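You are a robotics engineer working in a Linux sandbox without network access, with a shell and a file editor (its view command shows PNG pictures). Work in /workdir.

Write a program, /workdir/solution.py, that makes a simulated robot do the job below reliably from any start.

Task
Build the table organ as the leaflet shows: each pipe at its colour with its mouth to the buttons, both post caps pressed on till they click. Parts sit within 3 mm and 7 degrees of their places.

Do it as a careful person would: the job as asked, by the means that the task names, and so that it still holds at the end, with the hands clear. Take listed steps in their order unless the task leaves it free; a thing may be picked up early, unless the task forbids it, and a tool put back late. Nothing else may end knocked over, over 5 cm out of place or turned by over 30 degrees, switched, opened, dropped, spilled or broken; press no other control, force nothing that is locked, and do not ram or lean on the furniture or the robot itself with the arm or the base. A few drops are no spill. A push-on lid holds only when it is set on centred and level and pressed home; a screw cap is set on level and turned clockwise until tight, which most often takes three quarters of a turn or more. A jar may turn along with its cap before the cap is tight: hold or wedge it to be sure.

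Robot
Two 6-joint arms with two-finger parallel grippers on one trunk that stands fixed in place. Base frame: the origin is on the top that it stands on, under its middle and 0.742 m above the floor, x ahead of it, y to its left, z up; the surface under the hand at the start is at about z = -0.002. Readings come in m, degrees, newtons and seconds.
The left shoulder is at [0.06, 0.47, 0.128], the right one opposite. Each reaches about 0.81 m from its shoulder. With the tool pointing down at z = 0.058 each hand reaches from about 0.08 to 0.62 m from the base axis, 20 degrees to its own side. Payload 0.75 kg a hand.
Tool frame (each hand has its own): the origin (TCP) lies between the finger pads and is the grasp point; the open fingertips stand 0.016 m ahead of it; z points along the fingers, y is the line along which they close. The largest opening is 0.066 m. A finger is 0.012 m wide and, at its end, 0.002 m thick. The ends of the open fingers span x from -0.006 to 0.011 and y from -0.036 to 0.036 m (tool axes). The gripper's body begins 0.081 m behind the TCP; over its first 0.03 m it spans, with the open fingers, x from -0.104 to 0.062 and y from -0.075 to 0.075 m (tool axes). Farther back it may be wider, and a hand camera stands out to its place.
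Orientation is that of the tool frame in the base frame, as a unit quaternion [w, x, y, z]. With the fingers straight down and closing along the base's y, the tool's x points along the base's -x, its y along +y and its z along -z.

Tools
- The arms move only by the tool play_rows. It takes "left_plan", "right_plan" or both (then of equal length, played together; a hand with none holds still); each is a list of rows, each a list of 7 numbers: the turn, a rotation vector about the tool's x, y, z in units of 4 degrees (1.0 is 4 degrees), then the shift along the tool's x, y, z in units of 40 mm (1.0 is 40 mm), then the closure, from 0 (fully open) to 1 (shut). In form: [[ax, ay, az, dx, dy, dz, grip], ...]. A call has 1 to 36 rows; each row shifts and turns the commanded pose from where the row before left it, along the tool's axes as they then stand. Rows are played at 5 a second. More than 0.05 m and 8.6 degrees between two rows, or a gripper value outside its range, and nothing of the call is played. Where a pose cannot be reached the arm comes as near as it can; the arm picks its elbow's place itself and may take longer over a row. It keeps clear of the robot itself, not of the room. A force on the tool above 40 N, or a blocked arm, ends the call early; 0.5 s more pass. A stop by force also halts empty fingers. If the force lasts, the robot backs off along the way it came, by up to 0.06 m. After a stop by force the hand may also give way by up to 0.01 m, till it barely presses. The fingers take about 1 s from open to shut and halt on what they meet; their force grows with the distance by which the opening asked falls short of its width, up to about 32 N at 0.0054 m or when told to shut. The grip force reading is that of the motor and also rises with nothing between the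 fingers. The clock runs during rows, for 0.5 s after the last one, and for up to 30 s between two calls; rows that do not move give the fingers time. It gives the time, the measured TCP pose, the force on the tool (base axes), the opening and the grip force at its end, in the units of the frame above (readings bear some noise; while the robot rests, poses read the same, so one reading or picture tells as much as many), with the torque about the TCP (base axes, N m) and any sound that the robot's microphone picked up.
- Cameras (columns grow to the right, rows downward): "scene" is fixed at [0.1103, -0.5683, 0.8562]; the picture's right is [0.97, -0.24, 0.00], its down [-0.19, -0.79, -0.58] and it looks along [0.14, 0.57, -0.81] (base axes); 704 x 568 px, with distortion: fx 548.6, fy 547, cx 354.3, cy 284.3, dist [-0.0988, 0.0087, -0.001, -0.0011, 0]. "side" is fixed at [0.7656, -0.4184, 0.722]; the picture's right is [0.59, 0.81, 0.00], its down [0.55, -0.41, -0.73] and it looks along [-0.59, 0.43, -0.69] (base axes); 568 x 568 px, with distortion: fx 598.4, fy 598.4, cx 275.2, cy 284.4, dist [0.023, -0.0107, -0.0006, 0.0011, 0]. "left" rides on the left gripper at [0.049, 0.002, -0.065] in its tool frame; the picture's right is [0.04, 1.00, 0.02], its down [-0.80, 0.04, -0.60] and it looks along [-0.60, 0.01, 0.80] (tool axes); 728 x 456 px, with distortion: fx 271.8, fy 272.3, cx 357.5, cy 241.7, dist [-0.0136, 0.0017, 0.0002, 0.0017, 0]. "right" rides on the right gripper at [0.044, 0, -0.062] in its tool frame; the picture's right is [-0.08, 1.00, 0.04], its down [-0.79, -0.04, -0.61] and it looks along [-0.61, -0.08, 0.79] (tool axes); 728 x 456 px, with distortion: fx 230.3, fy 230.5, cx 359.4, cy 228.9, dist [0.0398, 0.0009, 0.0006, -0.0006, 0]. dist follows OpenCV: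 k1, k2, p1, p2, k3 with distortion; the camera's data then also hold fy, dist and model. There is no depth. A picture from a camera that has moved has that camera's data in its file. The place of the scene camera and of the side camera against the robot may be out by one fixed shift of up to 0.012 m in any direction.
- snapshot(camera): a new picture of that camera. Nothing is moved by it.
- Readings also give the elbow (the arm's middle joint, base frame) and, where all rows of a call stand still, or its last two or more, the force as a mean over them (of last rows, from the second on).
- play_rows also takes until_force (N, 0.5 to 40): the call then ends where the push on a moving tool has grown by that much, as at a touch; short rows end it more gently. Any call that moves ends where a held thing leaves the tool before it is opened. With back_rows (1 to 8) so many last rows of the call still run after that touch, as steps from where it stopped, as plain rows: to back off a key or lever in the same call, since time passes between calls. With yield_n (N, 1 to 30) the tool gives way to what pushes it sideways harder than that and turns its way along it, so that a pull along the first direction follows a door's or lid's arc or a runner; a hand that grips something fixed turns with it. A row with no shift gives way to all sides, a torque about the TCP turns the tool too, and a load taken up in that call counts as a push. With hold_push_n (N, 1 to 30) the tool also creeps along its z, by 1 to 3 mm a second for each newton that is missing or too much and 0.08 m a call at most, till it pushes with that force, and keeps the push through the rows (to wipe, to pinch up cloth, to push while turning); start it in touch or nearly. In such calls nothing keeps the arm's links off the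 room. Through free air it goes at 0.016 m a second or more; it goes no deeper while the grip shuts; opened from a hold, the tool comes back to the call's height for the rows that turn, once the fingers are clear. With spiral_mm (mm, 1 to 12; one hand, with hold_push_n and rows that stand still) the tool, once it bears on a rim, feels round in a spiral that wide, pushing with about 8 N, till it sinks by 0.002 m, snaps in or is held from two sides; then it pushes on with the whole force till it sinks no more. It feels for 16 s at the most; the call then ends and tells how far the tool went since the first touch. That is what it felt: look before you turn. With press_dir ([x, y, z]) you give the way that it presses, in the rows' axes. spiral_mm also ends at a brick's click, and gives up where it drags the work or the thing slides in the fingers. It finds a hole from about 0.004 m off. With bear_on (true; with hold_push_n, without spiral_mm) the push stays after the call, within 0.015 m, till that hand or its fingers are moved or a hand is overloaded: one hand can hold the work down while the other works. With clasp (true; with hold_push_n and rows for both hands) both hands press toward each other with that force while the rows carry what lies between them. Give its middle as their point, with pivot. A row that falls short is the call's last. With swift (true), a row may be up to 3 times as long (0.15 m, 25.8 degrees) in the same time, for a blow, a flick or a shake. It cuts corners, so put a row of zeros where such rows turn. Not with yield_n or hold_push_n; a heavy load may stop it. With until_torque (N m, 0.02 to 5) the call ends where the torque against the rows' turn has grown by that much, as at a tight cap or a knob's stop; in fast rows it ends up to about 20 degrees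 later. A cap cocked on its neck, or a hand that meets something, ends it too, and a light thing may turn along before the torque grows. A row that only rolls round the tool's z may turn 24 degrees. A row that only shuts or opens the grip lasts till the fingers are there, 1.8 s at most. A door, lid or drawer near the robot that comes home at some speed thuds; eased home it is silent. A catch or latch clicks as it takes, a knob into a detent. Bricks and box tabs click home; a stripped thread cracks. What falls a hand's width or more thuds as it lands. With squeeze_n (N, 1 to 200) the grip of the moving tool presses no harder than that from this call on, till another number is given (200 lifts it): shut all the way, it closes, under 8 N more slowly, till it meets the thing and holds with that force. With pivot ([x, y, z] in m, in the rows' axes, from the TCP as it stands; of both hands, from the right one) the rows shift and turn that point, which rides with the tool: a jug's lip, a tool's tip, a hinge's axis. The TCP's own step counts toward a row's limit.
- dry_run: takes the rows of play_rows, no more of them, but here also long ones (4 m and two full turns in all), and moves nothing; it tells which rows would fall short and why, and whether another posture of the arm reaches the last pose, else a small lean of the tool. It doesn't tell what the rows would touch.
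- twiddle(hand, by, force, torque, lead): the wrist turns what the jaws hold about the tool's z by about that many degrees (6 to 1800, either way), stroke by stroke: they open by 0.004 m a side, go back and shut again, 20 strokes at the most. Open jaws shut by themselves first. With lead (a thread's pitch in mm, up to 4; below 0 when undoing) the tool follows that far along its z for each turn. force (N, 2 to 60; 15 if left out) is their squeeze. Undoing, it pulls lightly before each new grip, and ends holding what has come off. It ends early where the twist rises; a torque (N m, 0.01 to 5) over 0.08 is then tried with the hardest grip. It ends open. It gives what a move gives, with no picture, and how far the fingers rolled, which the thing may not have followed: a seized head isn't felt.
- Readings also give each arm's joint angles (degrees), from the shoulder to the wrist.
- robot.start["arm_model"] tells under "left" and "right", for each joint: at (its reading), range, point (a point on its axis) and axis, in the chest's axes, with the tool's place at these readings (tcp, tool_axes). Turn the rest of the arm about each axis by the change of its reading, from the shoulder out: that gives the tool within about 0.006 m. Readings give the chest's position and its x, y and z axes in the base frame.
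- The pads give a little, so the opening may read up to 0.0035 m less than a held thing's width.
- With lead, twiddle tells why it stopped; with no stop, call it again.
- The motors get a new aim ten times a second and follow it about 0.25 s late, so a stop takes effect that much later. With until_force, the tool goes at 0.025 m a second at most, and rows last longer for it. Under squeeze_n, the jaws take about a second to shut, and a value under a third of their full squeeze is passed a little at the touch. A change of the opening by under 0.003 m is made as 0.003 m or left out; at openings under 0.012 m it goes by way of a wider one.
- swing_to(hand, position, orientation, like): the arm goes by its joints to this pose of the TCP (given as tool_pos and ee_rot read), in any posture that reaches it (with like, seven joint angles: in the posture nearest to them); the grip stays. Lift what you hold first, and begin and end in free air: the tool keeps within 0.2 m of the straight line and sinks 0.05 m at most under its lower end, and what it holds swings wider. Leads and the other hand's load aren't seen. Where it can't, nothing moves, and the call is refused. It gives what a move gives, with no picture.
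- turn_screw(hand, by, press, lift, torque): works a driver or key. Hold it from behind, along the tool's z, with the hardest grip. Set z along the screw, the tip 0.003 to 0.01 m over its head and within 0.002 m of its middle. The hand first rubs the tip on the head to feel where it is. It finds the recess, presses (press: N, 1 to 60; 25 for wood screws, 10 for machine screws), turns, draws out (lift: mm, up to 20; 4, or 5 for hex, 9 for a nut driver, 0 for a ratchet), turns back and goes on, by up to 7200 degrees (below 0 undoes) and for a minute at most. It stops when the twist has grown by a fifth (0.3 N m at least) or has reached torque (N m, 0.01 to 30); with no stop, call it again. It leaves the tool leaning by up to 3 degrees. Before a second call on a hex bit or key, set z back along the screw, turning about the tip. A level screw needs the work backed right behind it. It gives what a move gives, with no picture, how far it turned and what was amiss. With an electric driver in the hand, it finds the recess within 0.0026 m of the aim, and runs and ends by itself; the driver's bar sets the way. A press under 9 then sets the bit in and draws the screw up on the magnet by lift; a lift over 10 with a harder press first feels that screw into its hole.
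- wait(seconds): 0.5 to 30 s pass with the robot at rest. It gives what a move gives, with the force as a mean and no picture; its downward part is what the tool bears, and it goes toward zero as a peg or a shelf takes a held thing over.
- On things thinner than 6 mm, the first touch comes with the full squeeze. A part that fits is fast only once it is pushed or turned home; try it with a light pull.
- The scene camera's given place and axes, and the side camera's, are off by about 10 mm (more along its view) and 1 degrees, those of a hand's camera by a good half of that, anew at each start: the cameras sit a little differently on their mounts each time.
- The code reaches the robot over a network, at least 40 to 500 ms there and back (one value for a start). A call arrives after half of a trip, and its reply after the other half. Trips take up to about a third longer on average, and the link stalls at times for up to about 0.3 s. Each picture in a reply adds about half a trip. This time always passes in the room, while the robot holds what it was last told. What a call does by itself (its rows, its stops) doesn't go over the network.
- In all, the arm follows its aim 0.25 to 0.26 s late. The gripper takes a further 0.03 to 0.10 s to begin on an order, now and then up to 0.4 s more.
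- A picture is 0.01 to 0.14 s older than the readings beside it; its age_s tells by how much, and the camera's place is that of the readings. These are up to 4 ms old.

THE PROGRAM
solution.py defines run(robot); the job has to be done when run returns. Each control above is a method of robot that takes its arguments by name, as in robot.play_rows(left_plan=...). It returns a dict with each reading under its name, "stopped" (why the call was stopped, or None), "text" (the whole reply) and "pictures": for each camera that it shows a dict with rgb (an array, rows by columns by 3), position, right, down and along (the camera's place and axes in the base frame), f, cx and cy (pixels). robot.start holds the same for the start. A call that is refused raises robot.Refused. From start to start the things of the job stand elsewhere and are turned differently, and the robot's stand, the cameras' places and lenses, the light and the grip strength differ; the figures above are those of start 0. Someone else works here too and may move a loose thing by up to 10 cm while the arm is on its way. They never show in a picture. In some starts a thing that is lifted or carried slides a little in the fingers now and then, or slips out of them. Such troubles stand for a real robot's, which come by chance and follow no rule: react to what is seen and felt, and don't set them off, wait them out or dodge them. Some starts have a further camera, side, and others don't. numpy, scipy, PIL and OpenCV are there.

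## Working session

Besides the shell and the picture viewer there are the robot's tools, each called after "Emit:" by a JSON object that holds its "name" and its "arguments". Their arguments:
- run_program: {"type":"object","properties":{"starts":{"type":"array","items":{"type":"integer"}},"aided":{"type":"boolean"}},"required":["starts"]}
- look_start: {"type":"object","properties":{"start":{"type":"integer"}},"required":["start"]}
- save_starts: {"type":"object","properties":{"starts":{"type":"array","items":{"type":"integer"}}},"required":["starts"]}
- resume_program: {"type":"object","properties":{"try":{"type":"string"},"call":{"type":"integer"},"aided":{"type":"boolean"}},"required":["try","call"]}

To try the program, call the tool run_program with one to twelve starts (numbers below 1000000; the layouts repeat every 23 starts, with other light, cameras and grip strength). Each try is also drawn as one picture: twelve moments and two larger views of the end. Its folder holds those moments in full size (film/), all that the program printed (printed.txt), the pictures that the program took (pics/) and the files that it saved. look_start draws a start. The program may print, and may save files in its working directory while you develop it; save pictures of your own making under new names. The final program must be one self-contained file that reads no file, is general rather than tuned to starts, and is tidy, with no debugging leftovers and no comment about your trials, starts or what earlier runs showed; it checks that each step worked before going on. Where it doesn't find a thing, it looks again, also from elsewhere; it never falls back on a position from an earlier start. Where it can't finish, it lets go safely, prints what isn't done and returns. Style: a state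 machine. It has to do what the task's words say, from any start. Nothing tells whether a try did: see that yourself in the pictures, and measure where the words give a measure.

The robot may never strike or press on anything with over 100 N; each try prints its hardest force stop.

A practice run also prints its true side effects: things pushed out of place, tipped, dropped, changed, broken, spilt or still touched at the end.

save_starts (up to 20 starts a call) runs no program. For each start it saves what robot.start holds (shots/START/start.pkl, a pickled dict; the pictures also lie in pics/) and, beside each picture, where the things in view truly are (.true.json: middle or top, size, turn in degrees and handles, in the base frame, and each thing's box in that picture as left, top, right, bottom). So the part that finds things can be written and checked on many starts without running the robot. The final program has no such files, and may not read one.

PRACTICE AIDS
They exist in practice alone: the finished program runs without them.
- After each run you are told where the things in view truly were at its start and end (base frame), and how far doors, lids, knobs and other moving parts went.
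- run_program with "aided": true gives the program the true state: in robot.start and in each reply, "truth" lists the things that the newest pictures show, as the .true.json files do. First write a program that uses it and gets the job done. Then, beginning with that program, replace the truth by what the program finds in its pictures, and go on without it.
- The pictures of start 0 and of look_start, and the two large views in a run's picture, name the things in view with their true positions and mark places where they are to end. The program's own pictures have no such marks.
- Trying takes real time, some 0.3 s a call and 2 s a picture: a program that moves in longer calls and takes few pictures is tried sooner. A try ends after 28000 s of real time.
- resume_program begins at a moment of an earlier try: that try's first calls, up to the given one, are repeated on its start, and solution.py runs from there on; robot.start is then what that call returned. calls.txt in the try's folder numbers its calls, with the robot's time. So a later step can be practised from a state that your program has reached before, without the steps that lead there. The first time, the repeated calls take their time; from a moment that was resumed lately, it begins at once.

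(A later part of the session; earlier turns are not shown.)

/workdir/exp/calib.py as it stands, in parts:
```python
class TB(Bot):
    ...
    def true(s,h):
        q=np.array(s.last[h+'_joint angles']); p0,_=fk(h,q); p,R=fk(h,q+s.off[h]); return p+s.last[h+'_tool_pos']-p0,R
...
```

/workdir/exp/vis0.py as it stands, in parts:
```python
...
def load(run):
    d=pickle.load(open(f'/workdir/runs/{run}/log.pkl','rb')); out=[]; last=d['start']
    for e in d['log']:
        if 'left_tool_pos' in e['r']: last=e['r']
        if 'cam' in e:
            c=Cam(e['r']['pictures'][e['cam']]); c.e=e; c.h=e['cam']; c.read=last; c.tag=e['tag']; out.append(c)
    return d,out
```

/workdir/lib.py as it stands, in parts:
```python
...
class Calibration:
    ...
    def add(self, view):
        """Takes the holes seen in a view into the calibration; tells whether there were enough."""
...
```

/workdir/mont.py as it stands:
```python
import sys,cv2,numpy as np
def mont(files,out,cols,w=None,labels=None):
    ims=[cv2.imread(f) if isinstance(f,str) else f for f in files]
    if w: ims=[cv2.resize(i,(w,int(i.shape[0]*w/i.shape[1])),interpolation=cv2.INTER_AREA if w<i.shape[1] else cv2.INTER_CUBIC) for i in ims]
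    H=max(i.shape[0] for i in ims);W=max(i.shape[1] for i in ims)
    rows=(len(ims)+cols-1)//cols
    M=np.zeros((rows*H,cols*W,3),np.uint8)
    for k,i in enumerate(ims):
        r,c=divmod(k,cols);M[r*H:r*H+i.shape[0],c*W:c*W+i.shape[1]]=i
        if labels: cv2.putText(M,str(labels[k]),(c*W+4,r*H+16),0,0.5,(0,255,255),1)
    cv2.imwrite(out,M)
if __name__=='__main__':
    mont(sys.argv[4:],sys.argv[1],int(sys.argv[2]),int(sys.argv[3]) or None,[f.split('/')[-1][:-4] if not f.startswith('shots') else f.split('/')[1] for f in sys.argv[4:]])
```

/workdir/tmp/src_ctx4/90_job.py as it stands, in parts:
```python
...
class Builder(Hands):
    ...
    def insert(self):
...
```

```bash
cd /workdir; cat src/75_plan.py
```

```text
# ---------------------------------------------------------------- planning grasps and hand-overs

BEDS = ((0, 8), (150, 0), (-150, 0))


class Grasp:
    """A way for an arm to hold a part: the tool's pose in the part's frame, and the way to it."""

    def __init__(self, arm, part, tool, cost=0.0):
        self.arm, self.tool, self.cost, self.width = arm, tool, cost, part.width_in(tool)
        self.opening = min(self.width + part.slack, WIDEST)
        points, shut = carry(inverse(tool), part.shape.skin), Obstacles(finger_solids(0))
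        self.fits = Obstacles(arm.hand_solids(self.opening)).gaps(points).min() > part.slack / 4
        self.standoff = next((way for way in (28, 38, 50, 65) if shut.gaps(points + way * Z).min() > 9), 80)

    def way_in(self, frame):
        return [frame @ self.tool @ pose(-share * self.standoff * Z) for share in (1, 0.4, 0)]


def hold_options(part):
    """The heights and pitches at which a part may be held, each with a cost."""
    length = part.shape.length
    if part.kind == "rack":
        return [(length / 2, pitch, abs(abs(pitch) - 25) / 30) for pitch in range(-30, 41, 10)]
    if part.kind == "pipe":
        heights = np.linspace(36, length - 16, int(length / 30) + 1)
        return [(height, sense * pitch, cost + abs(height / length - 0.55)) for height in heights for sense in (-1, 1)
                for pitch, cost in ((15, 0.2), (30, 0), (45, 0), (65, 0.1), (115, 0.2), (140, 0.2))]
    if part.kind == "cap":
        return [(part.badge[2], pitch, abs(pitch) / 60) for pitch in range(-135, 136, 15)]
    return [(part.badge[2], pitch, abs(abs(pitch) - 33) / 25 + (pitch < 0) / 3) for pitch in range(-135, 136, 15)]


def hold_azimuths(part):
    return {"rack": (90, 270), "pipe": (0, 90, 180, 270)}.get(part.kind, range(0, 360, 30))


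def awkwardness(q):
    """A cost that grows toward the joints' limits and the straight wrist."""
    if q is None:
        return np.inf
    return np.exp(-np.minimum(q - JOINT_LOW, JOINT_HIGH - q) / (np.array([8, 8, 10, 8, 12, 6]) * DEG)).sum() * 2


class Planner:
    """Finds the chain of grasps that brings a part to its seat."""

    def __init__(self, scene, part, seat):
        self.scene, self.part, self.seat = scene, part, seat
        self.obstacles = Obstacles(scene.solids([part]) + scene.keep_out())
        self.held = part.carrier and Grasp(part.carrier, part, inverse(part.place))
        self.layings = lru_cache(None)(self.layings)

    def strain(self, arm, tools, opening, least, reserve=3 * DEG):
        """The cost of taking the tool through these poses; infinite where that cannot be done."""
        postures = [arm.reach(tool, reserve) for tool in tools]
        cost = max(map(awkwardness, postures))
        if cost == np.inf or np.ptp(postures, axis=0).max() > 60 * DEG:
            return np.inf
        room = min(arm.gap(q, opening, self.obstacles) for q in postures)
        return cost + 3 / (room - least + 1.5) if room > least else np.inf

    def pick_cost(self, grasp, frame, lift):
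        tools, least = grasp.way_in(frame), self.part.slack / 4 - 6.5
        tools.append(pose(lift * Z) @ tools[-1])
        slant = abs(tools[0][2, 1]) * (0.2 if grasp.width == TOE_WIDTH else 3)
        return self.strain(grasp.arm, tools, grasp.opening, least) + slant

    def picking(self, grasp, lift):
        """The cost of picking the part up where it is, best in plain sight and not as was tried in vain."""
        part, tool = self.part, grasp.way_in(self.part.pose)[0]
        cost = grasp.cost + self.pick_cost(grasp, part.pose, lift)
        points = carry(part.pose, [part.badge, carry(grasp.tool, PAD)])
        if cost == np.inf or self.obstacles.gaps(points)[1] < 0:
            return np.inf
        cost += 2 * self.obstacles.hide((tool @ grasp.arm.mount)[:3, 3], points).sum()
        return cost + sum(4 / (1 + (norm(turn_of(inverse(tool) @ tried)) / (25 * DEG)) ** 2) for tried in part.tried)

    def setting(self, grasp):
        """The cost of setting the part in its seat with a grasp, and its best pose there.

        A grasp that is only planned has to leave some room, as it will not come out exactly so.
        """
        options, limits = [], (-3, 0) if grasp is self.held else (-1, 4 * DEG)
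        for symmetry in self.part.turns():
            frame = self.seat.frame @ symmetry
            tools = grasp.way_in(frame)
            tools.append(pose(self.seat.clear * Z) @ tools[-1])
            options.append((self.strain(grasp.arm, tools, self.part.ajar, *limits), frame))
        return min(options, key=lambda option: option[0])

    @cached_property
    def beds(self):
        """Poses in which the part can be left free on the mat."""
        part, scene, beds = self.part, self.scene, []
        stances = [np.eye(4)] if part.kind in ("rack", "cap") else []
        if part.kind != "rack":
            stances += [pose(part.shape.width / 2 * Z, spin_y(np.pi / 2) @ spin_z(roll * DEG))
                        @ pose(-part.shape.middle) for roll in hold_azimuths(part)]
        for (y, rise), azimuth, stance in itertools.product(BEDS, range(0, 360, 45), stances):
            frame = pose(scene.at(-158, y, MAT_LEVEL + rise * (not part.round)),
                         scene.mat[:3, :3] @ spin_z(azimuth * DEG)) @ stance
            if self.obstacles.gaps(carry(frame, part.shape.skin) + 14 * Z).min() > 10:
                beds.append(frame)
        return beds

    def layings(self, grasp):
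        """For each bed, the cost of leaving the part there or of taking it from there."""
        costs = np.full(len(self.beds), np.inf)
        for n, frame in enumerate(self.beds):
            _, slope, downward = (frame @ grasp.tool)[2, :3]
            if downward < -0.5 and abs(slope) < 0.27:
                costs[n] = 1 + self.pick_cost(grasp, frame, 35)
        return costs

    def resting(self, giver, taker):
        """The cost of changing the grasp by laying the part down, and its pose there."""
        costs = self.layings(giver) + self.layings(taker)
        return (costs.min(), self.beds[costs.argmin()]) if np.isfinite(costs).any() else (np.inf, None)

    def leaving(self):
        """The pose in which to leave the held part: on a bed, or else touching the mat with the hand pointing down."""
        held, options = self.held, [self.resting(self.held, self.held)]
        points = np.vstack([carry(self.part.place, self.part.shape.corners), finger_skin(WIDEST)])
        for (y, _), azimuth, pitch in itertools.product(BEDS, range(0, 360, 45), range(-45, 46, 5)):
            tool = hand_down(self.scene.at(-158, y, 0), azimuth * DEG, pitch * DEG)
            lowest = (carry(tool, points)[:, 2] - self.scene.ground(carry(tool, points))).min()
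            frame = pose(-lowest * Z) @ tool @ self.part.place
            options.append((100 - 40 * abs(frame[2, 2]) + self.pick_cost(held, frame, 35), frame))
        cost, frame = min(options, key=lambda option: option[0])
        if cost == np.inf:
            raise NoWay(f"no place was found to leave the {self.part.name}")
        return frame

    def pressing(self, rng):
        """The way to set the shut fingertips on top of the part in its seat."""
        part, options = self.part, []
        for arm, azimuth, pitch in itertools.product(self.scene.arms, range(0, 360, 15), (0, -10, 10, -20, 20)):
            touch = Grasp(arm, part, hand_down(part.shape.length * Z, azimuth * DEG, pitch * DEG) @ pose(-TIP))
            cost = self.strain(arm, touch.way_in(self.seat.frame), part.opening, 2)
            options.append((cost + abs(pitch) / 8 + rng.uniform(0, self.seat.steps / 40), touch))
        cost, touch = min(options, key=lambda option: option[0])
        if cost == np.inf:
            raise NoWay(f"there is no room to press the {self.seat.name}")
        return touch

    def meeting(self, giver, taker):
        """The cost of a hand-over, and the part's pose in it."""
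        width, room = self.part.shape.width, np.inf
        for holding, moving in ((giver, taker), (taker, giver)):
            hand = Obstacles(carry(holding.tool, holding.arm.hand_solids(width)))
            for tool in moving.way_in(np.eye(4))[::-1]:
                room = min(room, *(moving.arm.hand_gap(tool, opening, hand) for opening in (self.part.opening, width)))
                if room < 3:
                    return np.inf, None
        across = unit(taker.tool[:3, 2] - giver.tool[:3, 2]) * giver.arm.sign
        axes = spin_z(np.arctan2(across[1], across[0])) @ spin_y(np.arccos(across[2]))[:, [1, 2, 0]]
        middle = inverse(pose((giver.tool + taker.tool)[:3, 3] / 2, axes))
        frames = [pose((x, 0, z), spin_y(spin * DEG)) @ middle
                  for x, z in ((230, 150), (250, 230), (300, 310)) for spin in range(0, 360, 24)]
        costs = [frame[2, 3] / 300 + sum(awkwardness(grasp.arm.reach(frame @ grasp.tool)) for grasp in (giver, taker))
                 for frame in frames]
        for n in np.argsort(costs)[:np.isfinite(costs).sum()]:
            cost = sum(self.strain(grasp.arm, grasp.way_in(frames[n]), self.part.opening, 15)
                       for grasp in (giver, taker))
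            if cost < np.inf and self.obstacles.gaps(carry(frames[n], self.part.shape.skin)).min() > 25:
                return cost / 2 + 8 / room, frames[n]
        return np.inf, None

    def endings(self):
        """All grasps, each with the cost of setting the part with it."""
        part, costs = self.part, {}
        for arm, (height, pitch, cost) in itertools.product(self.scene.arms, hold_options(part)):
            family = [Grasp(arm, part, hand_down(height * Z, azimuth * DEG, pitch * DEG) @ pose(-PAD), cost)
                      for azimuth in hold_azimuths(part)]
            for grasp in family if family[0].fits else ():
                alike = part.kind != "pipe" and family[0] in costs
                costs[grasp] = costs[family[0]] if alike else self.setting(grasp)[0]
        return costs

    def toe_grasps(self):
        """The last resort for a pipe that lies against something: its round toe stands free of that."""
        if self.part.kind != "pipe" or self.part.slack > SLACKS[-1]:
            return []
        return [Grasp(arm, self.part, hand_down(5.5 * Z, azimuth * DEG, pitch * DEG) @ pose(-PAD), abs(pitch) / 25)
                for arm in self.scene.arms for azimuth in range(0, 360, 15) for pitch in (-115, -90, 90, 115)]

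    def changes(self, giver, taker):
        """The ways that may lead from one grasp to another, each with a guess at its cost."""
        if giver.arm is not taker.arm and not self.part.round:
            yield self.meeting, 2.0
        if abs(giver.tool[:3, 1] @ taker.tool[:3, 1]) > 0.96:
            yield self.resting, 5.0

    def chain(self):
        """The grasps in their order from the pick or the present one, each with the change that leads to it."""
        part, held, queue, ticket, settled = self.part, self.held, [], itertools.count(), set()
        if held and self.setting(held)[0] < np.inf:
            return [(held, None)]
        endings, lift = self.endings(), self.scene.lift(part)
        onward = min(endings.values(), default=np.inf) + 7

        def offer(cost, chain, guess=0.0):
            ending = endings.get(chain[-1][0], np.inf)
            outlook = cost + guess + (ending if ending < np.inf else onward)
            if outlook < np.inf:
                heapq.heappush(queue, (outlook, next(ticket), cost, chain, guess))

        for grasp in [held] if held else [*endings, *self.toe_grasps()]:
            offer(0.0 if held else self.picking(grasp, lift), [(grasp, None)])
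        trials = 0
        while queue and trials < 12000:
            _, _, cost, chain, guess = heapq.heappop(queue)
            grasp, change = chain[-1]
            if grasp in settled:
                continue
            if guess:
                trials += 1
                offer(cost + change(chain[-2][0], grasp)[0], chain)
            elif endings.get(grasp, np.inf) < np.inf:
                return chain
            else:
                settled.add(grasp)
                for taker in endings:
                    for change, guess in self.changes(grasp, taker):
                        offer(cost + 5 + taker.cost, [*chain, (taker, change)], guess)
        raise NoWay(f"no way was found to bring the {part.name} to its seat")
```

```bash
cd /workdir; cat src/30_kit.py
```

```text
# ---------------------------------------------------------------- the kit
# Sizes are nominal and are multiplied by the scale that is measured on the chest. The chest
# frame lies on its top in the middle of the pipe row, with the buttons toward -x.

SLOTS = (3.5 - np.arange(8)) * 29.0
BUTTON_ROW, STRIP_ROW, POST_Y = -70.0, -38.0, 137.0
POST_SHOULDER, PIN_TOP, RACK_THICKNESS, MAT_LEVEL, TABLE_LEVEL = 55.0, 74.7, 9.0, -44.0, -52.0
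RACK_TOP = POST_SHOULDER + RACK_THICKNESS
POCKETS = [(34, side * y) for side in (-1, 1) for y in (210, 265, 320, 375)]
FOOT, MOUTH, BAND, TOE_DEPTH, TOE_WIDTH, STEM_DEPTH = 24.5, 44.2, 12.0, 12.0, 7.7, 15.2
SLACKS = (20, 12, 6)
STRIP = skin(box((STRIP_ROW - 11, STRIP_ROW + 11), (-122, 122), (0, 1)), 25)
MAT, CHEST = box((-216, 103), (-419, 419), (-90, MAT_LEVEL)), box((-94, 77), (-152.4, 152.4), (-90, 0))
CHEST_HOLES = np.array([(x, y, 0) for x in (0, BUTTON_ROW) for y in SLOTS])
PIPES = {"red": (189.0, (190, 45, 45)), "orange": (170.0, (225, 120, 50)), "yellow": (156.0, (230, 195, 60)),
         "green": (147.5, (75, 150, 75)), "teal": (134.0, (55, 160, 160)), "blue": (123.0, (60, 95, 185)),
         "purple": (112.0, (125, 75, 165)), "white": (106.5, (230, 230, 225))}


def lathe(profile, sides=32):
    """The rings of corners of a turned piece, from its (radius, height) pairs."""
    angles = np.arange(sides) * 2 * np.pi / sides
    return np.array([[(r * np.cos(a), r * np.sin(a), z) for a in angles] for r, z in profile])


def block(half_x, half_y, bottom, top):
    rings = lathe([(0, bottom), (2 ** 0.5, bottom), (2 ** 0.5, top), (0, top)], 4)
    return rings @ spin_z(np.pi / 4) * (half_x, half_y, 1)


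def edge(a, b, facing, other_facing):
    """Samples (point, direction, normals of the two faces) of a straight edge."""
    count = int(max(norm(b - a) ** 0.7, 1))
    return [(a + (b - a) * (n + 1) / (count + 1), unit(b - a), facing, other_facing) for n in range(count)]


def edges_of(rings):
    ahead, samples = np.roll(rings, -1, 1), []
    facings = unit(np.cross(ahead[1:] - rings[:-1], rings[1:] - ahead[:-1]))
    for m, n in np.ndindex(facings.shape[:2]):
        for end, other in ((rings[m + 1, n], facings[m, n - 1]), (ahead[m, n], facings[max(m - 1, 0), n])):
            if facings[m, n] @ other < 0.9999:
                samples += edge(rings[m, n], end, facings[m, n], other)
    return samples


def mark(corners, facing):
    """Samples of a line drawn on a face."""
    corners = np.array(corners, float)
    return [sample for a, b in zip(corners, corners[1:]) for sample in edge(a, b, facing, facing)]


def square_mark(middle, half_u, half_v, facing):
    signs = ((-1, -1), (1, -1), (1, 1), (-1, 1), (-1, -1))
    return mark([np.array(middle) + a * half_u + b * half_v for a, b in signs], facing)


def round_mark(middle, radius, facing=Z):
    ring = lathe([(radius * 1.02, 0)], 16)[0] + middle
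    return mark([*ring, ring[0]], facing)


class Shape:
    """How a thing looks (pieces, of which the first is convex, and marks) and which room it takes."""

    def __init__(self, scale, pieces, marks, solids, width):
        samples = np.array(marks + [sample for piece in pieces for sample in edges_of(piece)])
        self.points, self.ways, self.facings = scale * samples[:, 0], samples[:, 1], samples[:, 2:]
        bend = self.facings.prod(1).sum(1)
        self.sharp = (bend < 0.3) | (bend > 0.99999)
        self.faces = np.unique(ConvexHull(np.vstack(pieces[0])).equations.round(5), axis=0) * (1, 1, 1, scale)
        self.corners = scale * np.vstack([np.vstack(piece) for piece in pieces])
        self.solids = scale * np.array(solids)
        self.skin = np.vstack([skin(solid, 12) for solid in self.solids])
        self.width = scale * width
        self.length = self.solids[..., 2].max()
        self.middle = Z * self.length / 2

    def edges(self, frame, eye):
        """Points on the edges that show from the eye, and the edges' directions there."""
        eye = carry(inverse(frame), eye)
        fronts = (np.einsum("nfx,nx->nf", self.facings, unit(eye - self.points)) > 0.12 * self.sharp[:, None]).sum(1)
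        shown = np.flatnonzero((fronts == 1) | (fronts == 2) & self.sharp)
        start, end = (self.faces[:, :3] @ points.T + self.faces[:, 3:] + 0.3
                      for points in (eye[None], self.points[shown]))
        shown = shown[~pierced(start, end)]
        return carry(frame, self.points[shown]), self.ways[shown] @ frame[:3, :3].T


def chest_shape(scale):
    body, marks = block(85.5, 152.3, MAT_LEVEL, 0) - 8.4 * X, []
    for y in SLOTS:
        marks += round_mark((0, y, 0), 4.5) + round_mark((BUTTON_ROW, y, 0), 3.25)
    for y in (*(SLOTS - 12.85), *(SLOTS + 12.85), -120, 120):
        marks += mark([(STRIP_ROW - 7, y, 0), (STRIP_ROW + 7, y, 0)], Z)
    post = lathe([(8.7, 0), (8.7, 4), (5.9, 11), (7.15, 48), (8.1, POST_SHOULDER), (3.8, POST_SHOULDER),
                  (3.8, PIN_TOP - 1), (2.8, PIN_TOP), (0, PIN_TOP)])
    return Shape(scale, [body, post + POST_Y * Y, post - POST_Y * Y], marks, [CHEST], 171)


def rack_shape(scale):
    plate, marks = block(22, 150, 0, RACK_THICKNESS), []
    for y in SLOTS:
        marks += square_mark((0, y, RACK_THICKNESS), 10.4 * X, 10.4 * Y, Z)
    for y in (-POST_Y, POST_Y):
        marks += round_mark((0, y, RACK_THICKNESS), 4.25)
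    return Shape(scale, [plate], marks, [box((-22, 22), (-150, 150), (0, RACK_THICKNESS))], 44)


def pipe_shape(scale, length):
    marks = square_mark(length * Z, 6.8 * X, 6.8 * Y, Z)
    marks += square_mark((-10, 0, MOUTH), 6.7 * Y, 2.3 * Z, -X)
    marks += square_mark((-10, 0, MOUTH - 6.2), 8 * Y, 2.85 * Z, -X)
    for facing in (X, Y, -X, -Y):
        middle, along = 10 * facing + (length - BAND) * Z, 10 * np.cross(Z, facing)
        marks += mark([middle - along, middle + along], facing)
    foot = lathe([(0, 0), (2.5, 0), (TOE_WIDTH / 2, 1.5), (TOE_WIDTH / 2, 12.2), (6.3, FOOT)])
    solids = [column(10, (FOOT, length)), column(4.5, (0, FOOT))]
    return Shape(scale, [block(10, 10, FOOT, length), foot], marks, solids, 20)


def cap_shape(scale):
    dome = lathe([(0, 0), (8.6, 0), (8.6, 14.5), (7.0, 19), (3.5, 22.2), (0, 23.4)])
    return Shape(scale, [dome], round_mark((0, 0, 0), 4, -Z), [column(8, (0, 22.3))], 17.2)


def button_shape(scale):
    head = lathe([(0, 24), (9, 24), (9, 36), (7.5, 37.7), (0, 38)])
    stem = lathe([(0, 0), (2, 0), (2.9, 1), (2.9, 24)])
    return Shape(scale, [head, stem], [], [column(8.5, (24, 38)), column(2.9, (0, 24))], 18)


class Part:
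    """A part of the kit. Its place is given in its carrier's tool frame, or else in the base frame.

    Its badge is the middle of the piece that has its colour. The fingers open ajar to leave it in
    its seat. A fit with more support than sure shows it beyond doubt.
    """

    def __init__(self, kind, colour, shape, badge):
        self.kind, self.colour, self.shape, self.badge = kind, colour, shape, badge * Z
        self.name, self.round = f"{colour} {kind}", kind in ("cap", "button")
        self.place = self.first_place = self.carrier = self.seat = self.hinge = None
        self.votes, self.clues, self.views, self.slack, self.tried = np.zeros(4), {}, [], SLACKS[0], []
        self.ajar, self.sure = shape.width + 9, 0.6 if kind in ("button", "rack") else 0.53

    @property
    def holder(self):
        return self.carrier.tool if self.carrier else np.eye(4)

    @property
    def pose(self):
        return self.holder @ self.place

    @pose.setter
    def pose(self, frame):
        self.place = inverse(self.holder) @ frame

    @property
    def middle(self):
        return carry(self.pose, self.shape.middle)

    @property
    def solids(self):
        return [] if self.place is None else list(carry(self.pose, self.shape.solids))

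    @property
    def opening(self):
        """How far the fingers open to pass round it."""
        return min(self.shape.width + self.slack, WIDEST)

    def width_in(self, tool):
        """How wide it is between the pads of a tool that has this pose in its frame."""
        return TOE_WIDTH if self.kind == "pipe" and carry(tool, PAD)[2] < 18 else self.shape.width

    @property
    def play(self):
        return GRIP_PLAY if self.carrier else leeway(2.5, 3)

    def pass_to(self, carrier):
        frame = self.pose
        if self.carrier:
            self.carrier.load = None
        if carrier:
            carrier.load = self
        self.carrier = carrier
        self.pose = frame
        self.first_place = self.place
        self.loosen()

    def loosen(self):
        """Forgets how well the place was known, as is due after every touch."""
        self.hinge, self.views = PAD if self.carrier else self.middle, []
        self.clues = {"before": (self.place, np.diag(self.play ** -2))}

    def take_clue(self, source, frame, covariance):
        """Sets the place to the best of what each source has last told of it."""
        seen, hinge = inverse(self.holder) @ frame, pose(self.hinge)
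        self.clues[source] = (aligned(self.place, seen) if self.round else seen), np.linalg.inv(covariance)
        pull = sum(firmness @ twist_of(inverse(hinge) @ place @ inverse(self.place) @ hinge)
                   for place, firmness in self.clues.values())
        self.place = hinge @ twist(self.covariance @ pull) @ inverse(hinge) @ self.place

    @property
    def covariance(self):
        return np.linalg.inv(sum(firmness for _, firmness in self.clues.values()))

    def doubt(self, point):
        """The level way along which a point of the part is least known, as long as its spread."""
        lever = carry(self.place, point) - self.hinge
        motion = self.holder[:2, :3] @ np.c_[np.eye(3), np.cross(np.eye(3), lever).T]
        variances, ways = np.linalg.eigh(motion @ self.covariance @ motion.T)
        return np.r_[np.sqrt(variances[1]) * ways[:, 1], 0]

    def heed_votes(self):
        """Turns the frame so that the face most likely to bear the mouth is toward -x; tells if it had to."""
        face = self.votes.argmax()
        spin = turn(face * np.pi / 2 * Z)
        self.place, self.votes = self.place @ spin, np.roll(self.votes, -face)
        if self.carrier:
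            self.first_place = self.first_place @ spin
        self.clues = {source: (place @ spin, firmness) for source, (place, firmness) in self.clues.items()}
        return face > 0

    def turns(self):
        """The turns about its axis under which it stays the same."""
        count = {"pipe": 1, "rack": 2}.get(self.kind, 24)
        return [turn(2 * np.pi * n / count * Z) for n in range(count)]


class Seat:
    """Where a part belongs. Its leading point engages at the entry height; it is free at the clear height."""

    def __init__(self, scene, kind, name, place, entry, lead=0.0):
        self.scene, self.kind, self.name, self.place = scene, kind, name, pose(scene.scale * np.array(place))
        self.part, self.home, self.steps = None, kind != "cap", 0
        self.entry, self.lead = scene.scale * entry, scene.scale * lead * Z
        self.clear = self.entry + self.lead[2] + 24
        self.landmark = scene.parts[0] if kind in ("cap", "pipe") else scene.wind_chest

    @property
    def frame(self):
        return self.scene.chest @ self.place

    @property
    def done(self):
        return bool(self.part) and self.home

    @property
    def store(self):
        """About where the loose parts on this side of the chest lie."""
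        return self.scene.at(-120, np.sign(self.place[1, 3]) * 300, 0)

    def suits(self, part):
        return part.kind == self.kind and (self.kind != "pipe" or part.name == self.name)

    def remoteness(self, part):
        """Ranks the loose parts: first one that blocks the seat, last one that is yet to be found."""
        if part.place is None:
            return 400
        return 0 if norm(part.middle - self.frame[:3, 3]) < 45 else norm(part.middle - self.store)

    def height(self, part):
        """How far a part, or the higher end of the rack, is above its place."""
        ends = part.shape.corners if self.kind == "rack" else self.lead
        return np.max((carry(inverse(self.frame) @ part.pose, ends) - ends)[..., 2])

    def takes(self, part):
        """Whether a part is where it belongs or, while it is held, so far in that it may be let go."""
        error = inverse(self.frame) @ (aligned(self.frame, part.pose) if part.round else part.pose)
        angle = min(norm(turn_of(error @ symmetry)) for symmetry in part.turns())
        aside = norm((carry(error, self.lead) - self.lead)[:2])
        held, free = {"rack": (7, 2.5), "cap": (5, 4), "pipe": (5, 2.5), "button": (7, 2.5)}[self.kind]
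        return -4 < self.height(part) < (held if part.carrier else free) and aside < 3 and angle < 7 * DEG


def kit_seats(scene, colours):
    """The seats in the leaflet's order."""
    seats = [Seat(scene, "rack", "rack", (0, 0, POST_SHOULDER), PIN_TOP - POST_SHOULDER)]
    seats += [Seat(scene, "cap", f"{side} cap", (0, y, RACK_TOP), PIN_TOP - RACK_TOP)
              for side, y in (("left", POST_Y), ("right", -POST_Y))]
    seats += [Seat(scene, "pipe", f"{colours[n]} pipe", (0, SLOTS[n], -TOE_DEPTH), RACK_TOP + TOE_DEPTH - FOOT, FOOT)
              for n in (3, 2, 1, 0, 4, 5, 6, 7)]
    return seats + [Seat(scene, "button", f"button {n + 1}", (BUTTON_ROW, SLOTS[n], -STEM_DEPTH), STEM_DEPTH)
                    for n in (3, 2, 1, 0, 4, 5, 6, 7)]


def kit_parts(scale):
    cap, button = cap_shape(scale), button_shape(scale)
    parts = [Part("rack", "dark", rack_shape(scale), 0)]
    parts += [Part("pipe", colour, pipe_shape(scale, length), scale * (length - 5))
              for colour, (length, _) in PIPES.items()]
    parts += [Part("cap", "brass", cap, scale * 10) for _ in range(2)]
    return parts + [Part("button", "white", button, scale * 31) for _ in SLOTS]


@lru_cache(None)
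def mat_fixtures():
    """Table, mat, leaflet and the holders of the parts."""
    solids = [box((-900, 900), (-1200, 1200), (-400, TABLE_LEVEL)), MAT,
              taper(-60, (112, 400), (-320, 320), 400, (280, 400), (-320, 320))]
    for side in (-1, 1):
        solids += [box(xs, (side * inner, side * outer), (-90, MAT_LEVEL + height)) for xs, inner, outer, height in
                   (((14, 54), 188, 400, 40), ((-92, -60), 188, 400, 14), ((-198, -134), 54, 62, 8))]
    return np.array(solids)


@lru_cache(None)
def chest_fixtures():
    """The chest with its bellows and its posts."""
    solids = [CHEST, box((34, 82), (-110, 110), (0, 36))]
    for y in (-POST_Y, POST_Y):
        solids += [column(4.5, (0, POST_SHOULDER)) + y * Y, column(3, (0, PIN_TOP)) + y * Y]
    return np.array(solids)


@lru_cache(None)
def robot_fixtures():
    solids = [column(55, (-20, 110)), column(25, (0, 1200))]
    for side in (-1, 1):
        solids += [box((-150, 165), (side * 365, side * 575), (-20, 12)), column(75, (0, 175)) + (60, side * 470, 0)]
    return solids


class Scene:
    """All that is known of the work place. The mat's frame is where the chest's was before it slid."""

    def __init__(self, arms):
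        self.arms, self.parts, self.wind_chest = arms, [], None
        self.chest, self.slide, self.scale, self.unknown_pockets = None, np.eye(4), 1.0, POCKETS

    @property
    def mat(self):
        return inverse(self.slide) @ self.chest

    def furnish(self):
        """Sets up the kit at the measured scale."""
        self.parts, self.wind_chest = kit_parts(self.scale), Part("chest", "brown", chest_shape(self.scale), 0)
        self.wind_chest.place = self.chest

    def shift(self, motion):
        """Moves the chest with all that is on it."""
        for part in (self.wind_chest, *self.parts):
            if part.place is not None and not part.carrier and self.ground(part.middle) > self.chest[2, 3] - 1:
                part.place = motion @ part.place
        self.chest, self.slide = motion @ self.chest, motion @ self.slide

    def at(self, *place):
        return carry(self.mat, self.scale * np.array(place))

    def other(self, arm):
        return self.arms[arm is self.arms[0]]

    def fixtures(self):
        if self.chest is None:
            return [column(2000, (-100, 130)), *robot_fixtures()]
        return [*self.at(*mat_fixtures()), *carry(self.chest, self.scale * chest_fixtures()), *robot_fixtures()]

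    def solids(self, without=()):
        return self.fixtures() + [solid for part in self.parts if part not in without for solid in part.solids]

    def keep_out(self):
        """Room in which things may stand that have not been seen."""
        if self.chest is None:
            return []
        zones = [box((-260, 600), (side * 570, side * 900), (-90, 130)) for side in (-1, 1)]
        zones += [box((x - 25, x + 25), (y - 15, y + 15), (-90, 148)) for x, y in self.unknown_pockets]
        return list(self.at(*zones))

    def tick_off_pockets(self):
        """A pocket stays unknown only as long as it may hold a pipe that has not been found."""
        found = [part.middle for part in self.parts if part.kind == "pipe" and part.place is not None]
        self.unknown_pockets = [(x, y) for x, y in self.unknown_pockets if len(found) < len(PIPES)
                                and all(norm((middle - self.at(x, y, 0))[:2]) > 25 for middle in found)]

    def obstacles(self, arm):
        """What an arm has to keep clear of."""
        return Obstacles(self.solids([arm.load]) + self.keep_out() + self.other(arm).solids())

    def lift(self, part):
        """How far a part has to be raised to come free."""
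        points, others = carry(part.pose, part.shape.skin), Obstacles(self.solids([part]))
        return next((rise for rise in (0, 35, 60, 80) if others.gaps(points + rise * Z).min() > 10), 95)

    def covers(self, part):
        """Whether something overhangs a part."""
        points = carry(part.pose, part.shape.skin)
        top = points[points[:, 2] > points[:, 2].max() - 8] + 10 * Z
        return Obstacles(self.solids([part])).hide(top[0] + 3000 * Z, top).any()

    def bears(self, part, frame):
        """Whether a part can rest in this pose; a small one cannot in a fixture, save with its stem in a hole."""
        corners = carry(frame, part.shape.corners)
        at_hole = norm((carry(self.chest, self.scale * CHEST_HOLES) - frame[:3, 3])[:, :2]).min() < 8
        sunk = self.ground(corners).min() - corners[:, 2].min() > (35 if at_hole else 14)
        return not part.round or not sunk and Obstacles(self.fixtures()).gaps(carry(frame, [part.badge]))[0] > 3

    def badges(self, part, alike):
        """Where the badges of the other parts are, or only those of a like colour."""
        return [carry(other.pose, other.badge) for other in self.parts if other is not part and other.place is not None
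                and (not alike or other.colour == part.colour or {other.colour, part.colour} == {"yellow", "brass"})]

    def ground(self, points):
        """The height of the table, the mat or the chest under these points."""
        level = TABLE_LEVEL
        for frame, solid in ((self.mat, MAT), (self.chest, CHEST)):
            flat, low, high = carry(inverse(frame), points)[..., :2] / self.scale, solid.min(0), solid.max(0)
            level = np.where(np.all((low[:2] < flat) & (flat < high[:2]), -1), high[2], level)
        return self.chest[2, 3] + self.scale * level
```

```bash
cd /workdir; cat > tmp/z.py <<'E'
import sys,glob,cv2,json,numpy as np; sys.path.insert(0,'/workdir')
from mont import mont
ims=[];lab=[]
for n in ('605_left','608_left','615_left','622_left','626_left','812_left'):
    I=cv2.imread(f'/workdir/runs/037_start138/pics/{n}.png')
    ims.append((255*(I[0:200,140:380]/255.)**.55).astype(np.uint8)); lab.append(n)
mont(ims,'/workdir/tmp/m.png',3,620,lab)
E
python3 tmp/z.py
```

```text
(no output)
```

View /workdir/tmp/m.png

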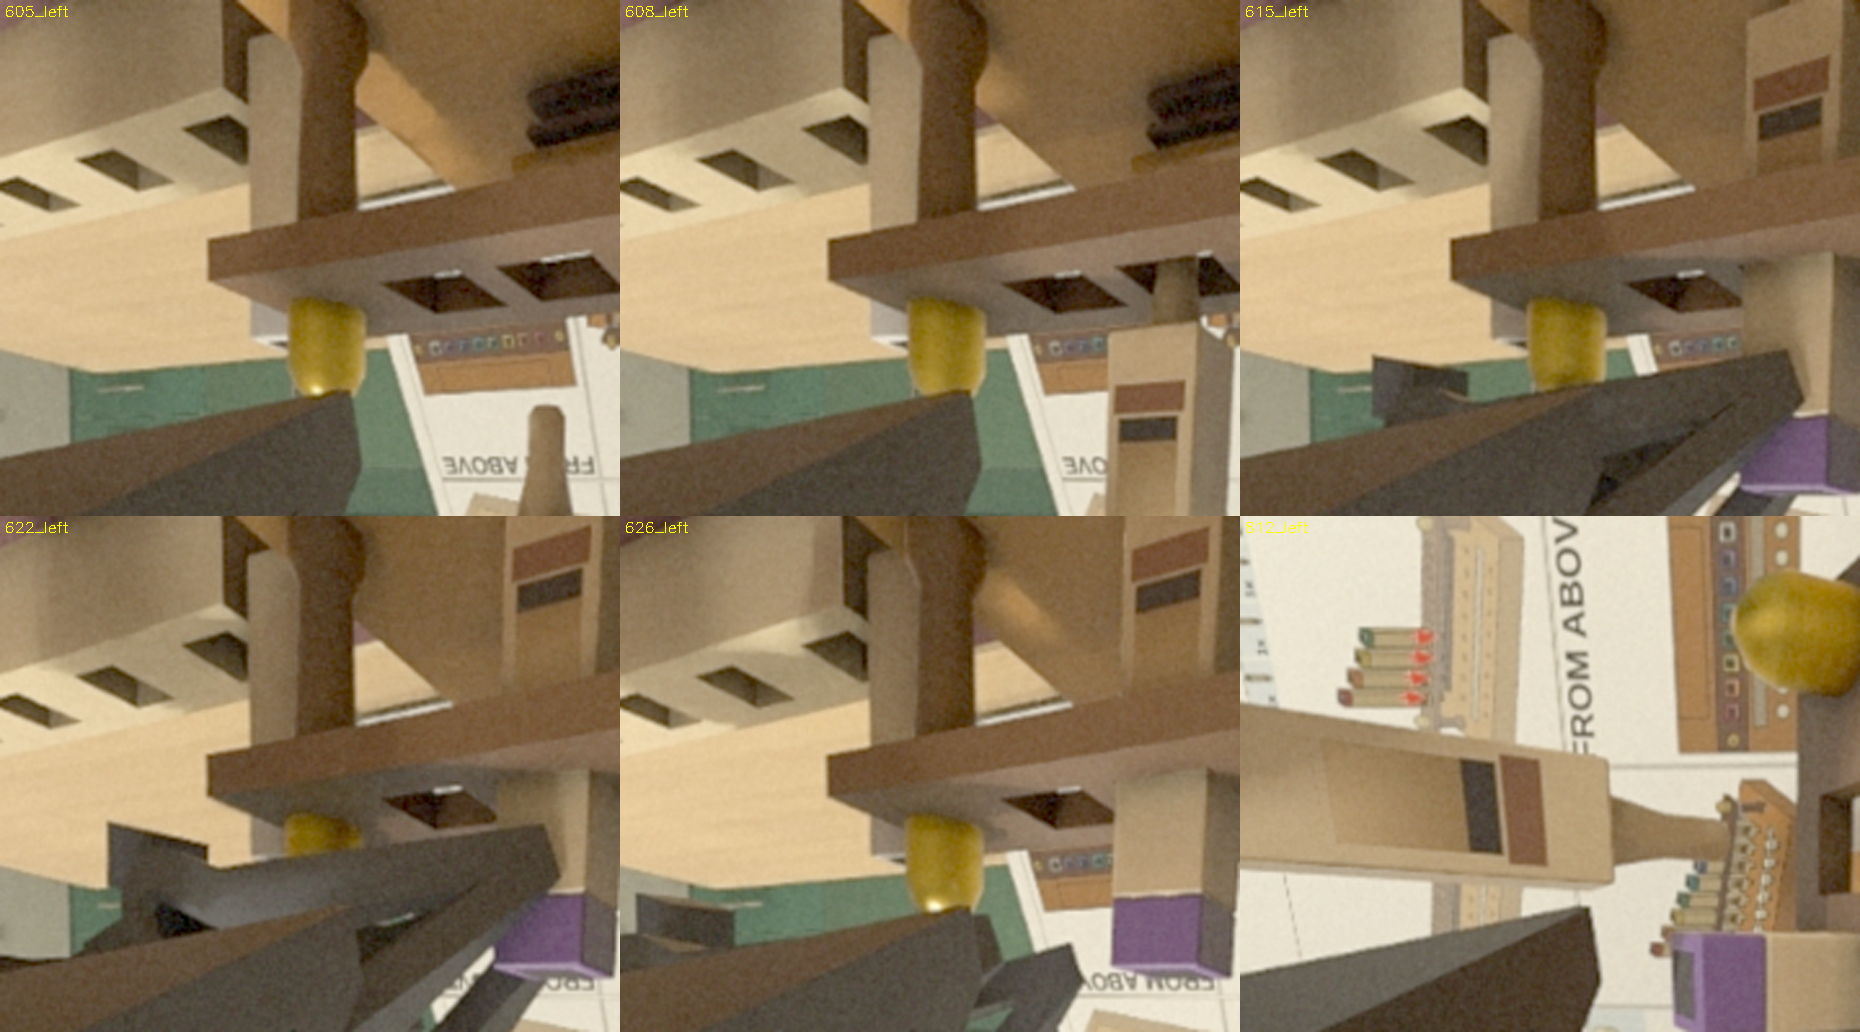

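Emit:
{"name": "save_starts", "arguments": {"starts": [138]}}

```text
shots/138: start.pkl, pics/000_scene.true.json, pics/000_right.true.json, pics/000_left.true.json, pics/000_side.true.json
```

```bash
cd /workdir; cat dev/mc.py; cat py; cat build.py; sed -n 1,157p src/10_geometry.py | grep -n -A45 "class Obstacles"
```

```text
# mc.py run kind n : which lying poses can be taken
from off import *
import sys
run,kind,N=sys.argv[1],sys.argv[2],int(sys.argv[3])
S=loadall(f'/workdir/runs/{run}/states.pkl'); D=[s for s in S if s['state']=='pick' and kind in (s['seat'] or '')]
b=at(run,D[len(D)//2]['n']); sc=b.scene; p=b.part; rng=np.random.default_rng(1); obs=Obstacles(sc.solids([p]))
I=np.full((900,400,3),255,np.uint8); px=lambda w:(int(loc(b,w)[0]+260),int(450-loc(b,w)[1]))
for s in sc.solids([p])[1:]:
    cv2.polylines(I,[cv2.convexHull(np.array([px(c) for c in s]))],True,(150,150,150))
n=0; tally={}
while n<N:
    x,y=rng.uniform(-130,103),rng.uniform(-400,400); w=sc.at(x,y,0); w[2]=sc.ground(w)+p.shape.width/2+0.3
    f=pose(w,spin_z(rng.uniform(0,6.28))@spin_y((80 if kind=='button' else 90)*DEG))@pose(-(p.shape.middle if kind=='pipe' else p.badge))
    g=lambda f:obs.gaps(carry(f,p.shape.skin)+2*Z).min()
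    if g(f)<0:
        if g(f)<-12: continue
        o=[pose(d*heading(a))@f for d in range(2,21,2) for a in np.arange(8)*np.pi/4]; f=next((h for h in o if g(h)>=0),None)
        if f is None: continue
    p.pose=f; p.tried=[]
    if sc.ground(p.middle)<w[2]-p.shape.width/2-2: continue
    n+=1; r='-'
    for p.slack in SLACKS:
        try: c=Planner(sc,p,b.seat).chain(); r='toe' if c[0][0].opening<20 else str(p.slack); break
        except NoWay: pass
    tally[r]=tally.get(r,0)+1; col={'-':(0,0,255),'toe':(255,0,0),'6':(0,160,255)}.get(r,(0,180,0))
    cv2.line(I,px(f[:3,3]),px(carry(f,p.shape.length*Z)),col,2); cv2.circle(I,px(f[:3,3]),4,col,-1)
print(kind,p.name,tally); cv2.imwrite(f'tmp/mc_{kind}.png',I)
#!/bin/bash
OPENBLAS_NUM_THREADS=1 PYTHONPATH=$PYTHONPATH:/workdir/dev:/workdir exec python3 "$@"
#!/usr/bin/env python3
# usage: build.py [dev files...]  -> solution.py
import sys,glob
src=''.join(open(f).read().rstrip('\n')+'\n\n\n' for f in sorted(glob.glob('/workdir/src/*.py')))
open('/workdir/lib.py','w').write(src.rstrip('\n')+'\n')
for a in sys.argv[1:]:
    src+=(a if '=' in a else open(f'/workdir/dev/{a}.py').read())+'\n\n'
open('/workdir/solution.py','w').write(src.rstrip('\n')+'\n')
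compile(src,'solution.py','exec'); print(src.count('\n'),'lines')
125:class Obstacles:
126-    """Convex solids, asked for their distance from points and for what they hide."""
127-
128-    FACES = np.array([(0, 2, 3, 1), (4, 5, 7, 6), (0, 1, 5, 4), (2, 6, 7, 3), (0, 4, 6, 2), (1, 3, 7, 5)])
129-
130-    def __init__(self, solids):
131-        solids = np.array(solids)
132-        quads = solids[:, self.FACES].transpose(2, 1, 0, 3)
133-        normals = unit(np.cross(quads[2] - quads[0], quads[3] - quads[1]))
134-        middles = quads.mean(0)
135-        normals *= np.sign(((middles - solids.mean(1)) * normals).sum(-1))[..., None]
136-        self.normals = normals.reshape(-1, 3).astype(np.float32)
137-        self.levels = (normals * middles).sum(-1).reshape(-1, 1).astype(np.float32)
138-
139-    def heights(self, points):
140-        over = self.normals @ points.T.astype(np.float32) - self.levels
141-        return over.reshape(6, len(self.levels) // 6, len(points))
142-
143-    def gaps(self, points):
144-        return self.heights(points).max(0).min(0)
145-
146-    def hide(self, eye, points, swell=0.0):
147-        return pierced(self.heights(eye[None]) - swell, self.heights(points) - swell).any(0)
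148-
149-
150-def pierced(start, end):
151-    """Whether lines pass through a convex solid, by the heights of their ends over its faces."""
152-    fall = start - end
153-    fall[fall == 0] = 1e-6
154-    crossing = start / fall
155-    enter = np.where(fall > 0, crossing, 0).max(0)
156-    leave = np.where(fall < 0, crossing, 1).min(0)
157-    return np.maximum(enter, 0) < np.minimum(leave, 1)
```

```bash
cd /workdir; cat dev/off.py; python3 - <<'E'
import json,glob,pickle
T={}
for f in glob.glob('/workdir/shots/138/pics/*.true.json'):
    j=json.load(open(f))
    for t in (j if isinstance(j,list) else j.get('things',[])):
        T[(t['name'],tuple(t.get('middle',t.get('top'))))]=t
for k,t in sorted(T.items()): print({a:b for a,b in t.items() if a!='box'})
s=pickle.load(open('/workdir/shots/138/start.pkl','rb')); print(s.keys()); print({k:v for k,v in s['pictures']['right'].items() if k!='rgb'})
E
ls runs/036_start129 runs/035_start20; df -h . | tail -1
```

```text
from vf import *
def trace_ns():
    ns=dict(lib.__dict__); s=open('/workdir/dev/trace.py').read()
    exec(s[s.index('def tw'):s.index('FITS=')]+s[s.index('def restore'):s.index('def enter')],ns); return ns
NS=trace_ns(); gd=NS['gd']; tw=NS['tw']
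def at(run,n):
    """Builder as it was at call n (a state's start)"""
    S=loadall(f'/workdir/runs/{run}/states.pkl'); d=[s for s in S if s['n']<=n][-1]; R=Replay(run); b=Builder(R); NS['restore'](b,d)
    b.link.state=next(r for _,_,r in R.L[:n+1][::-1] if isinstance(r,dict) and 'left_tool_pos' in r); b.d=d
    if d.get('part') is not None: b.part=b.scene.parts[d['part']]; b.goal=d['goal']
    else: b.choose()
    return b
def loc(b,p): return (carry(inverse(b.scene.chest),p)/b.scene.scale).round()
runs/035_start20:
calls.txt
film.png
printed.txt
solution.py

runs/036_start129:
calls.txt
film.png
fits.pkl
log.txt
printed.txt
solution.py
states.pkl
/dev/vda        252G  5.2G   77G   7% /Traceback (most recent call last):
  File "<stdin>", line 6, in <module>
TypeError: 'NoneType' object is not iterable
```

```bash
cd /workdir; python3 - <<'E'
import json,glob,pickle
T=set()
for f in glob.glob('/workdir/shots/138/pics/*.true.json'):
    j=json.load(open(f))
    for t in (j if isinstance(j,list) else j.get('things',[])):
        T.add(str({a:b for a,b in t.items() if 'box' not in a}))
for t in sorted(T): print(t)
s=pickle.load(open('/workdir/shots/138/start.pkl','rb')); print({k:v for k,v in s['pictures']['right'].items() if k!='rgb'})
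E
cat dev/vf.py | head -40; grep -n -A25 "def restore" dev/trace.py
```

```text
{'name': 'blue tipped pipe', 'centre': [0.343, 0.334, 0.063], 'size': [0.019, 0.019, 0.114], 'yaw': 96.0, 'tilt': 0, 'foot_top_z': [0.005, 0.12]}
{'name': 'green tipped pipe', 'centre': [0.359, 0.181, 0.074], 'size': [0.019, 0.019, 0.137], 'yaw': 96.0, 'tilt': 0, 'foot_top_z': [0.005, 0.143]}
{'name': 'orange tipped pipe', 'centre': [0.353, 0.232, 0.085], 'size': [0.019, 0.019, 0.159], 'yaw': -168.0, 'tilt': 0, 'foot_top_z': [0.005, 0.164]}
{'name': 'organ button', 'centre': [0.216, 0.301, 0.023], 'size': [0.017, 0.017, 0.035], 'yaw': 67.0, 'tilt': 0, 'foot_top_z': [0.005, 0.041]}
{'name': 'organ button', 'centre': [0.257, 0.171, 0.023], 'size': [0.017, 0.017, 0.035], 'yaw': 63.0, 'tilt': 0, 'foot_top_z': [0.005, 0.041]}
{'name': 'organ button', 'centre': [0.267, 0.297, 0.023], 'size': [0.017, 0.017, 0.035], 'yaw': 39.0, 'tilt': 0, 'foot_top_z': [0.005, 0.041]}
{'name': 'organ button', 'centre': [0.28, -0.235, 0.023], 'size': [0.017, 0.017, 0.035], 'yaw': -154.0, 'tilt': 0, 'foot_top_z': [0.005, 0.041]}
{'name': 'organ button', 'centre': [0.283, -0.329, 0.023], 'size': [0.017, 0.017, 0.035], 'yaw': -65.0, 'tilt': 0, 'foot_top_z': [0.005, 0.041]}
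{'name': 'organ button', 'centre': [0.293, 0.224, 0.023], 'size': [0.017, 0.017, 0.035], 'yaw': 120.0, 'tilt': 0, 'foot_top_z': [0.005, 0.041]}
{'name': 'organ button', 'centre': [0.323, -0.183, 0.023], 'size': [0.017, 0.017, 0.035], 'yaw': 158.0, 'tilt': 0, 'foot_top_z': [0.005, 0.041]}
{'name': 'pipe rack', 'centre': [0.191, -0.02, 0.017], 'size': [0.279, 0.041, 0.008], 'yaw': 97.0, 'tilt': 0, 'foot_top_z': [0.013, 0.021]}
{'name': 'purple tipped pipe', 'centre': [0.348, 0.283, 0.058], 'size': [0.019, 0.019, 0.104], 'yaw': 0.0, 'tilt': 0, 'foot_top_z': [0.005, 0.11]}
{'name': 'red tipped pipe', 'centre': [0.405, -0.258, 0.093], 'size': [0.019, 0.019, 0.176], 'yaw': 1.0, 'tilt': 0, 'foot_top_z': [0.005, 0.181]}
{'name': 'teal tipped pipe', 'centre': [0.415, -0.359, 0.068], 'size': [0.019, 0.019, 0.125], 'yaw': 96.0, 'tilt': 0, 'foot_top_z': [0.005, 0.13]}
{'name': 'white tipped pipe', 'centre': [0.393, -0.178, 0.055], 'size': [0.019, 0.019, 0.099], 'yaw': 92.0, 'tilt': 0, 'foot_top_z': [0.005, 0.104]}
{'name': 'yellow tipped pipe', 'centre': [0.41, -0.309, 0.078], 'size': [0.019, 0.019, 0.145], 'yaw': -168.0, 'tilt': 0, 'foot_top_z': [0.005, 0.15]}
{'position': array([ 0.2625, -0.15  ,  0.3567]), 'right': array([-0.0229,  0.9981, -0.0566]), 'down': array([0.8683, 0.048 , 0.4937]), 'along': array([ 0.4956, -0.0378, -0.8677]), 'f': 294.8, 'cx': 362.2, 'cy': 215.3, 'fy': 294.8, 'dist': array([ 0.0385, -0.0116,  0.0021,  0.0015,  0.    ]), 'model': 'radial', 'age_s': 0.019}
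# vf.py run cols size pics...   (pic or pic:half or pic:f for full)
from tools import *
def loadall(f):
    f=open(f,'rb'); out=[]
    try:
        while 1: out.append(pickle.load(f))
    except Exception: return out
def openrun(run):
    r=Run(run); S=loadall(f'/workdir/runs/{run}/states.pkl'); r.S=S; r.F=loadall(f'/workdir/runs/{run}/fits.pkl')
    if S:
        d=S[0]; sc=r.c.scene; sc.chest,sc.scale=d['chest'],d['scale']
        for a,e in zip(r.c.arms,d['arms']): a.__dict__.update(e)
    return r
if __name__=='__main__':
    r=openrun(sys.argv[1]); cols,size=int(sys.argv[2]),int(sys.argv[3]); sc=r.c.scene
    shapes={p.name:p.shape for p in kit_parts(sc.scale)}; shapes['chest chest']=shapes['brown chest']=chest_shape(sc.scale); ims=[];lab=[]
    for a in sys.argv[4:]:
        p,_,h=a.partition(':'); p=int(p); v=r.view(p); last={}
        for f in r.F:
            if f[2]==p: last[f[1]]=f
        items=[(shapes[f[1]],f[3],Obstacles(f[5])) for f in last.values() if f[3] is not None]
        if h=='f' or not items: ims.append(draw(v,items,364,size,np.array([364,228]))[int(size*.18):int(size*.82)])
        else: ims.append(draw(v,items[::-1],float(h) if h else None,size))
        lab.append('%d%s '%(p,v.arm.side[0])+' '.join('%.2f'%f[4] for f in last.values()))
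    mont(ims,'/workdir/tmp/m.png',cols,None,lab)
22:def restore(b,d):
23-    sc=b.scene; sc.chest,sc.scale,sc.unknown_pockets,b.calibration.order=d['chest'],d['scale'],d.get('pockets',[]),d['order']; b.calibration.count=lambda arm:12; sc.slide=d.get('slide',np.eye(4))
24-    for a,e in zip(b.arms,d['arms']): a.__dict__.update(e)
25-    sc.furnish(); b.seats=kit_seats(sc,d['order']); b.last_seen=sc.at(0,0,0)
26-    for p,(pl,c,s,v) in zip(sc.parts,d['parts']):
27-        p.place,p.votes=pl,v
28-        if c is not None: p.carrier=b.arms[c]; p.pass_to(p.carrier); b.part=p
29-        if s is not None: p.seat=next(x for x in b.seats if x.name==s) if isinstance(s,str) else b.seats[s]; p.seat.part=p
30-    b.seat=next((x for x in b.seats if x.name==d['seat']),None) if 'seat' in d else next(x for x in b.seats if not x.part)
31-    for x in b.seats: x.home=d.get('homes',{}).get(x.name,True if x.part else x.home)
32-    if d.get('last') is not None: b.last_seen=d['last']
33-def enter(name):
34-    def f(b):
35-        if b.seats: pickle.dump(dict(snapstate(b),state=name),STATES); STATES.flush()
36-        if name!='choose': log('STATE',name,b.seat and b.seat.name,'cpu %.0f'%time.process_time())
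37-    return f
38-for n in ('calibrate','survey','choose','find','pick','plan','hand_over','put_aside','lay_down','present','lower','press_home','release','inspect','recover','finish','review'):
39-    if hasattr(Builder,n): wrap(Builder,n,before=enter(n))
40-def loc(s,f): return carry(inverse(s.scene.chest),f[:3,3])/s.scene.scale
41-wrap(Crew,'snap',lambda r,b,*a:setattr(r,'p',Rec.pics))
42-wrap(Crew,'study_chest',lambda r,b,s,arm,*a:log('cal',arm.side,s.calibration.count(arm),np.vstack(s.calibration.misses()).std(),s.scene.chest[:3,3],s.scene.scale*100,arm.offsets/DEG,arm.mount_error[:3]))
43-wrap(Planner,'chain',lambda r,b,s:log('chain',*[(c.__name__+' ' if c else '')+gd(g) for g,c in r]))
44-wrap(Hands,'spot',lambda r,b,s,p,v,u,*a:log('spot',p.name,u,*((loc(s,p.pose).round(),p.pose[:3,2],p.votes if p.kind=='pipe' else '') if r else ('NO',))))
45-def _sight(r,b,s,p,v,*a): keep('sight',p,v,r.pose,r.support,s.scene); log('  sight',p.name,v.arm.side[0],v.p,r.support,r.count,r.change*r.spreads/leeway(1,1))
46-wrap(Hands,'sight',_sight)
47-def _conf(r,b,s,p,v): keep('confirm',p,v,p.pose,r,s.scene); log('confirm',r,p.middle-b[0],turn_of(p.pose@inverse(b[1]))/DEG,loc(s,p.pose))
```

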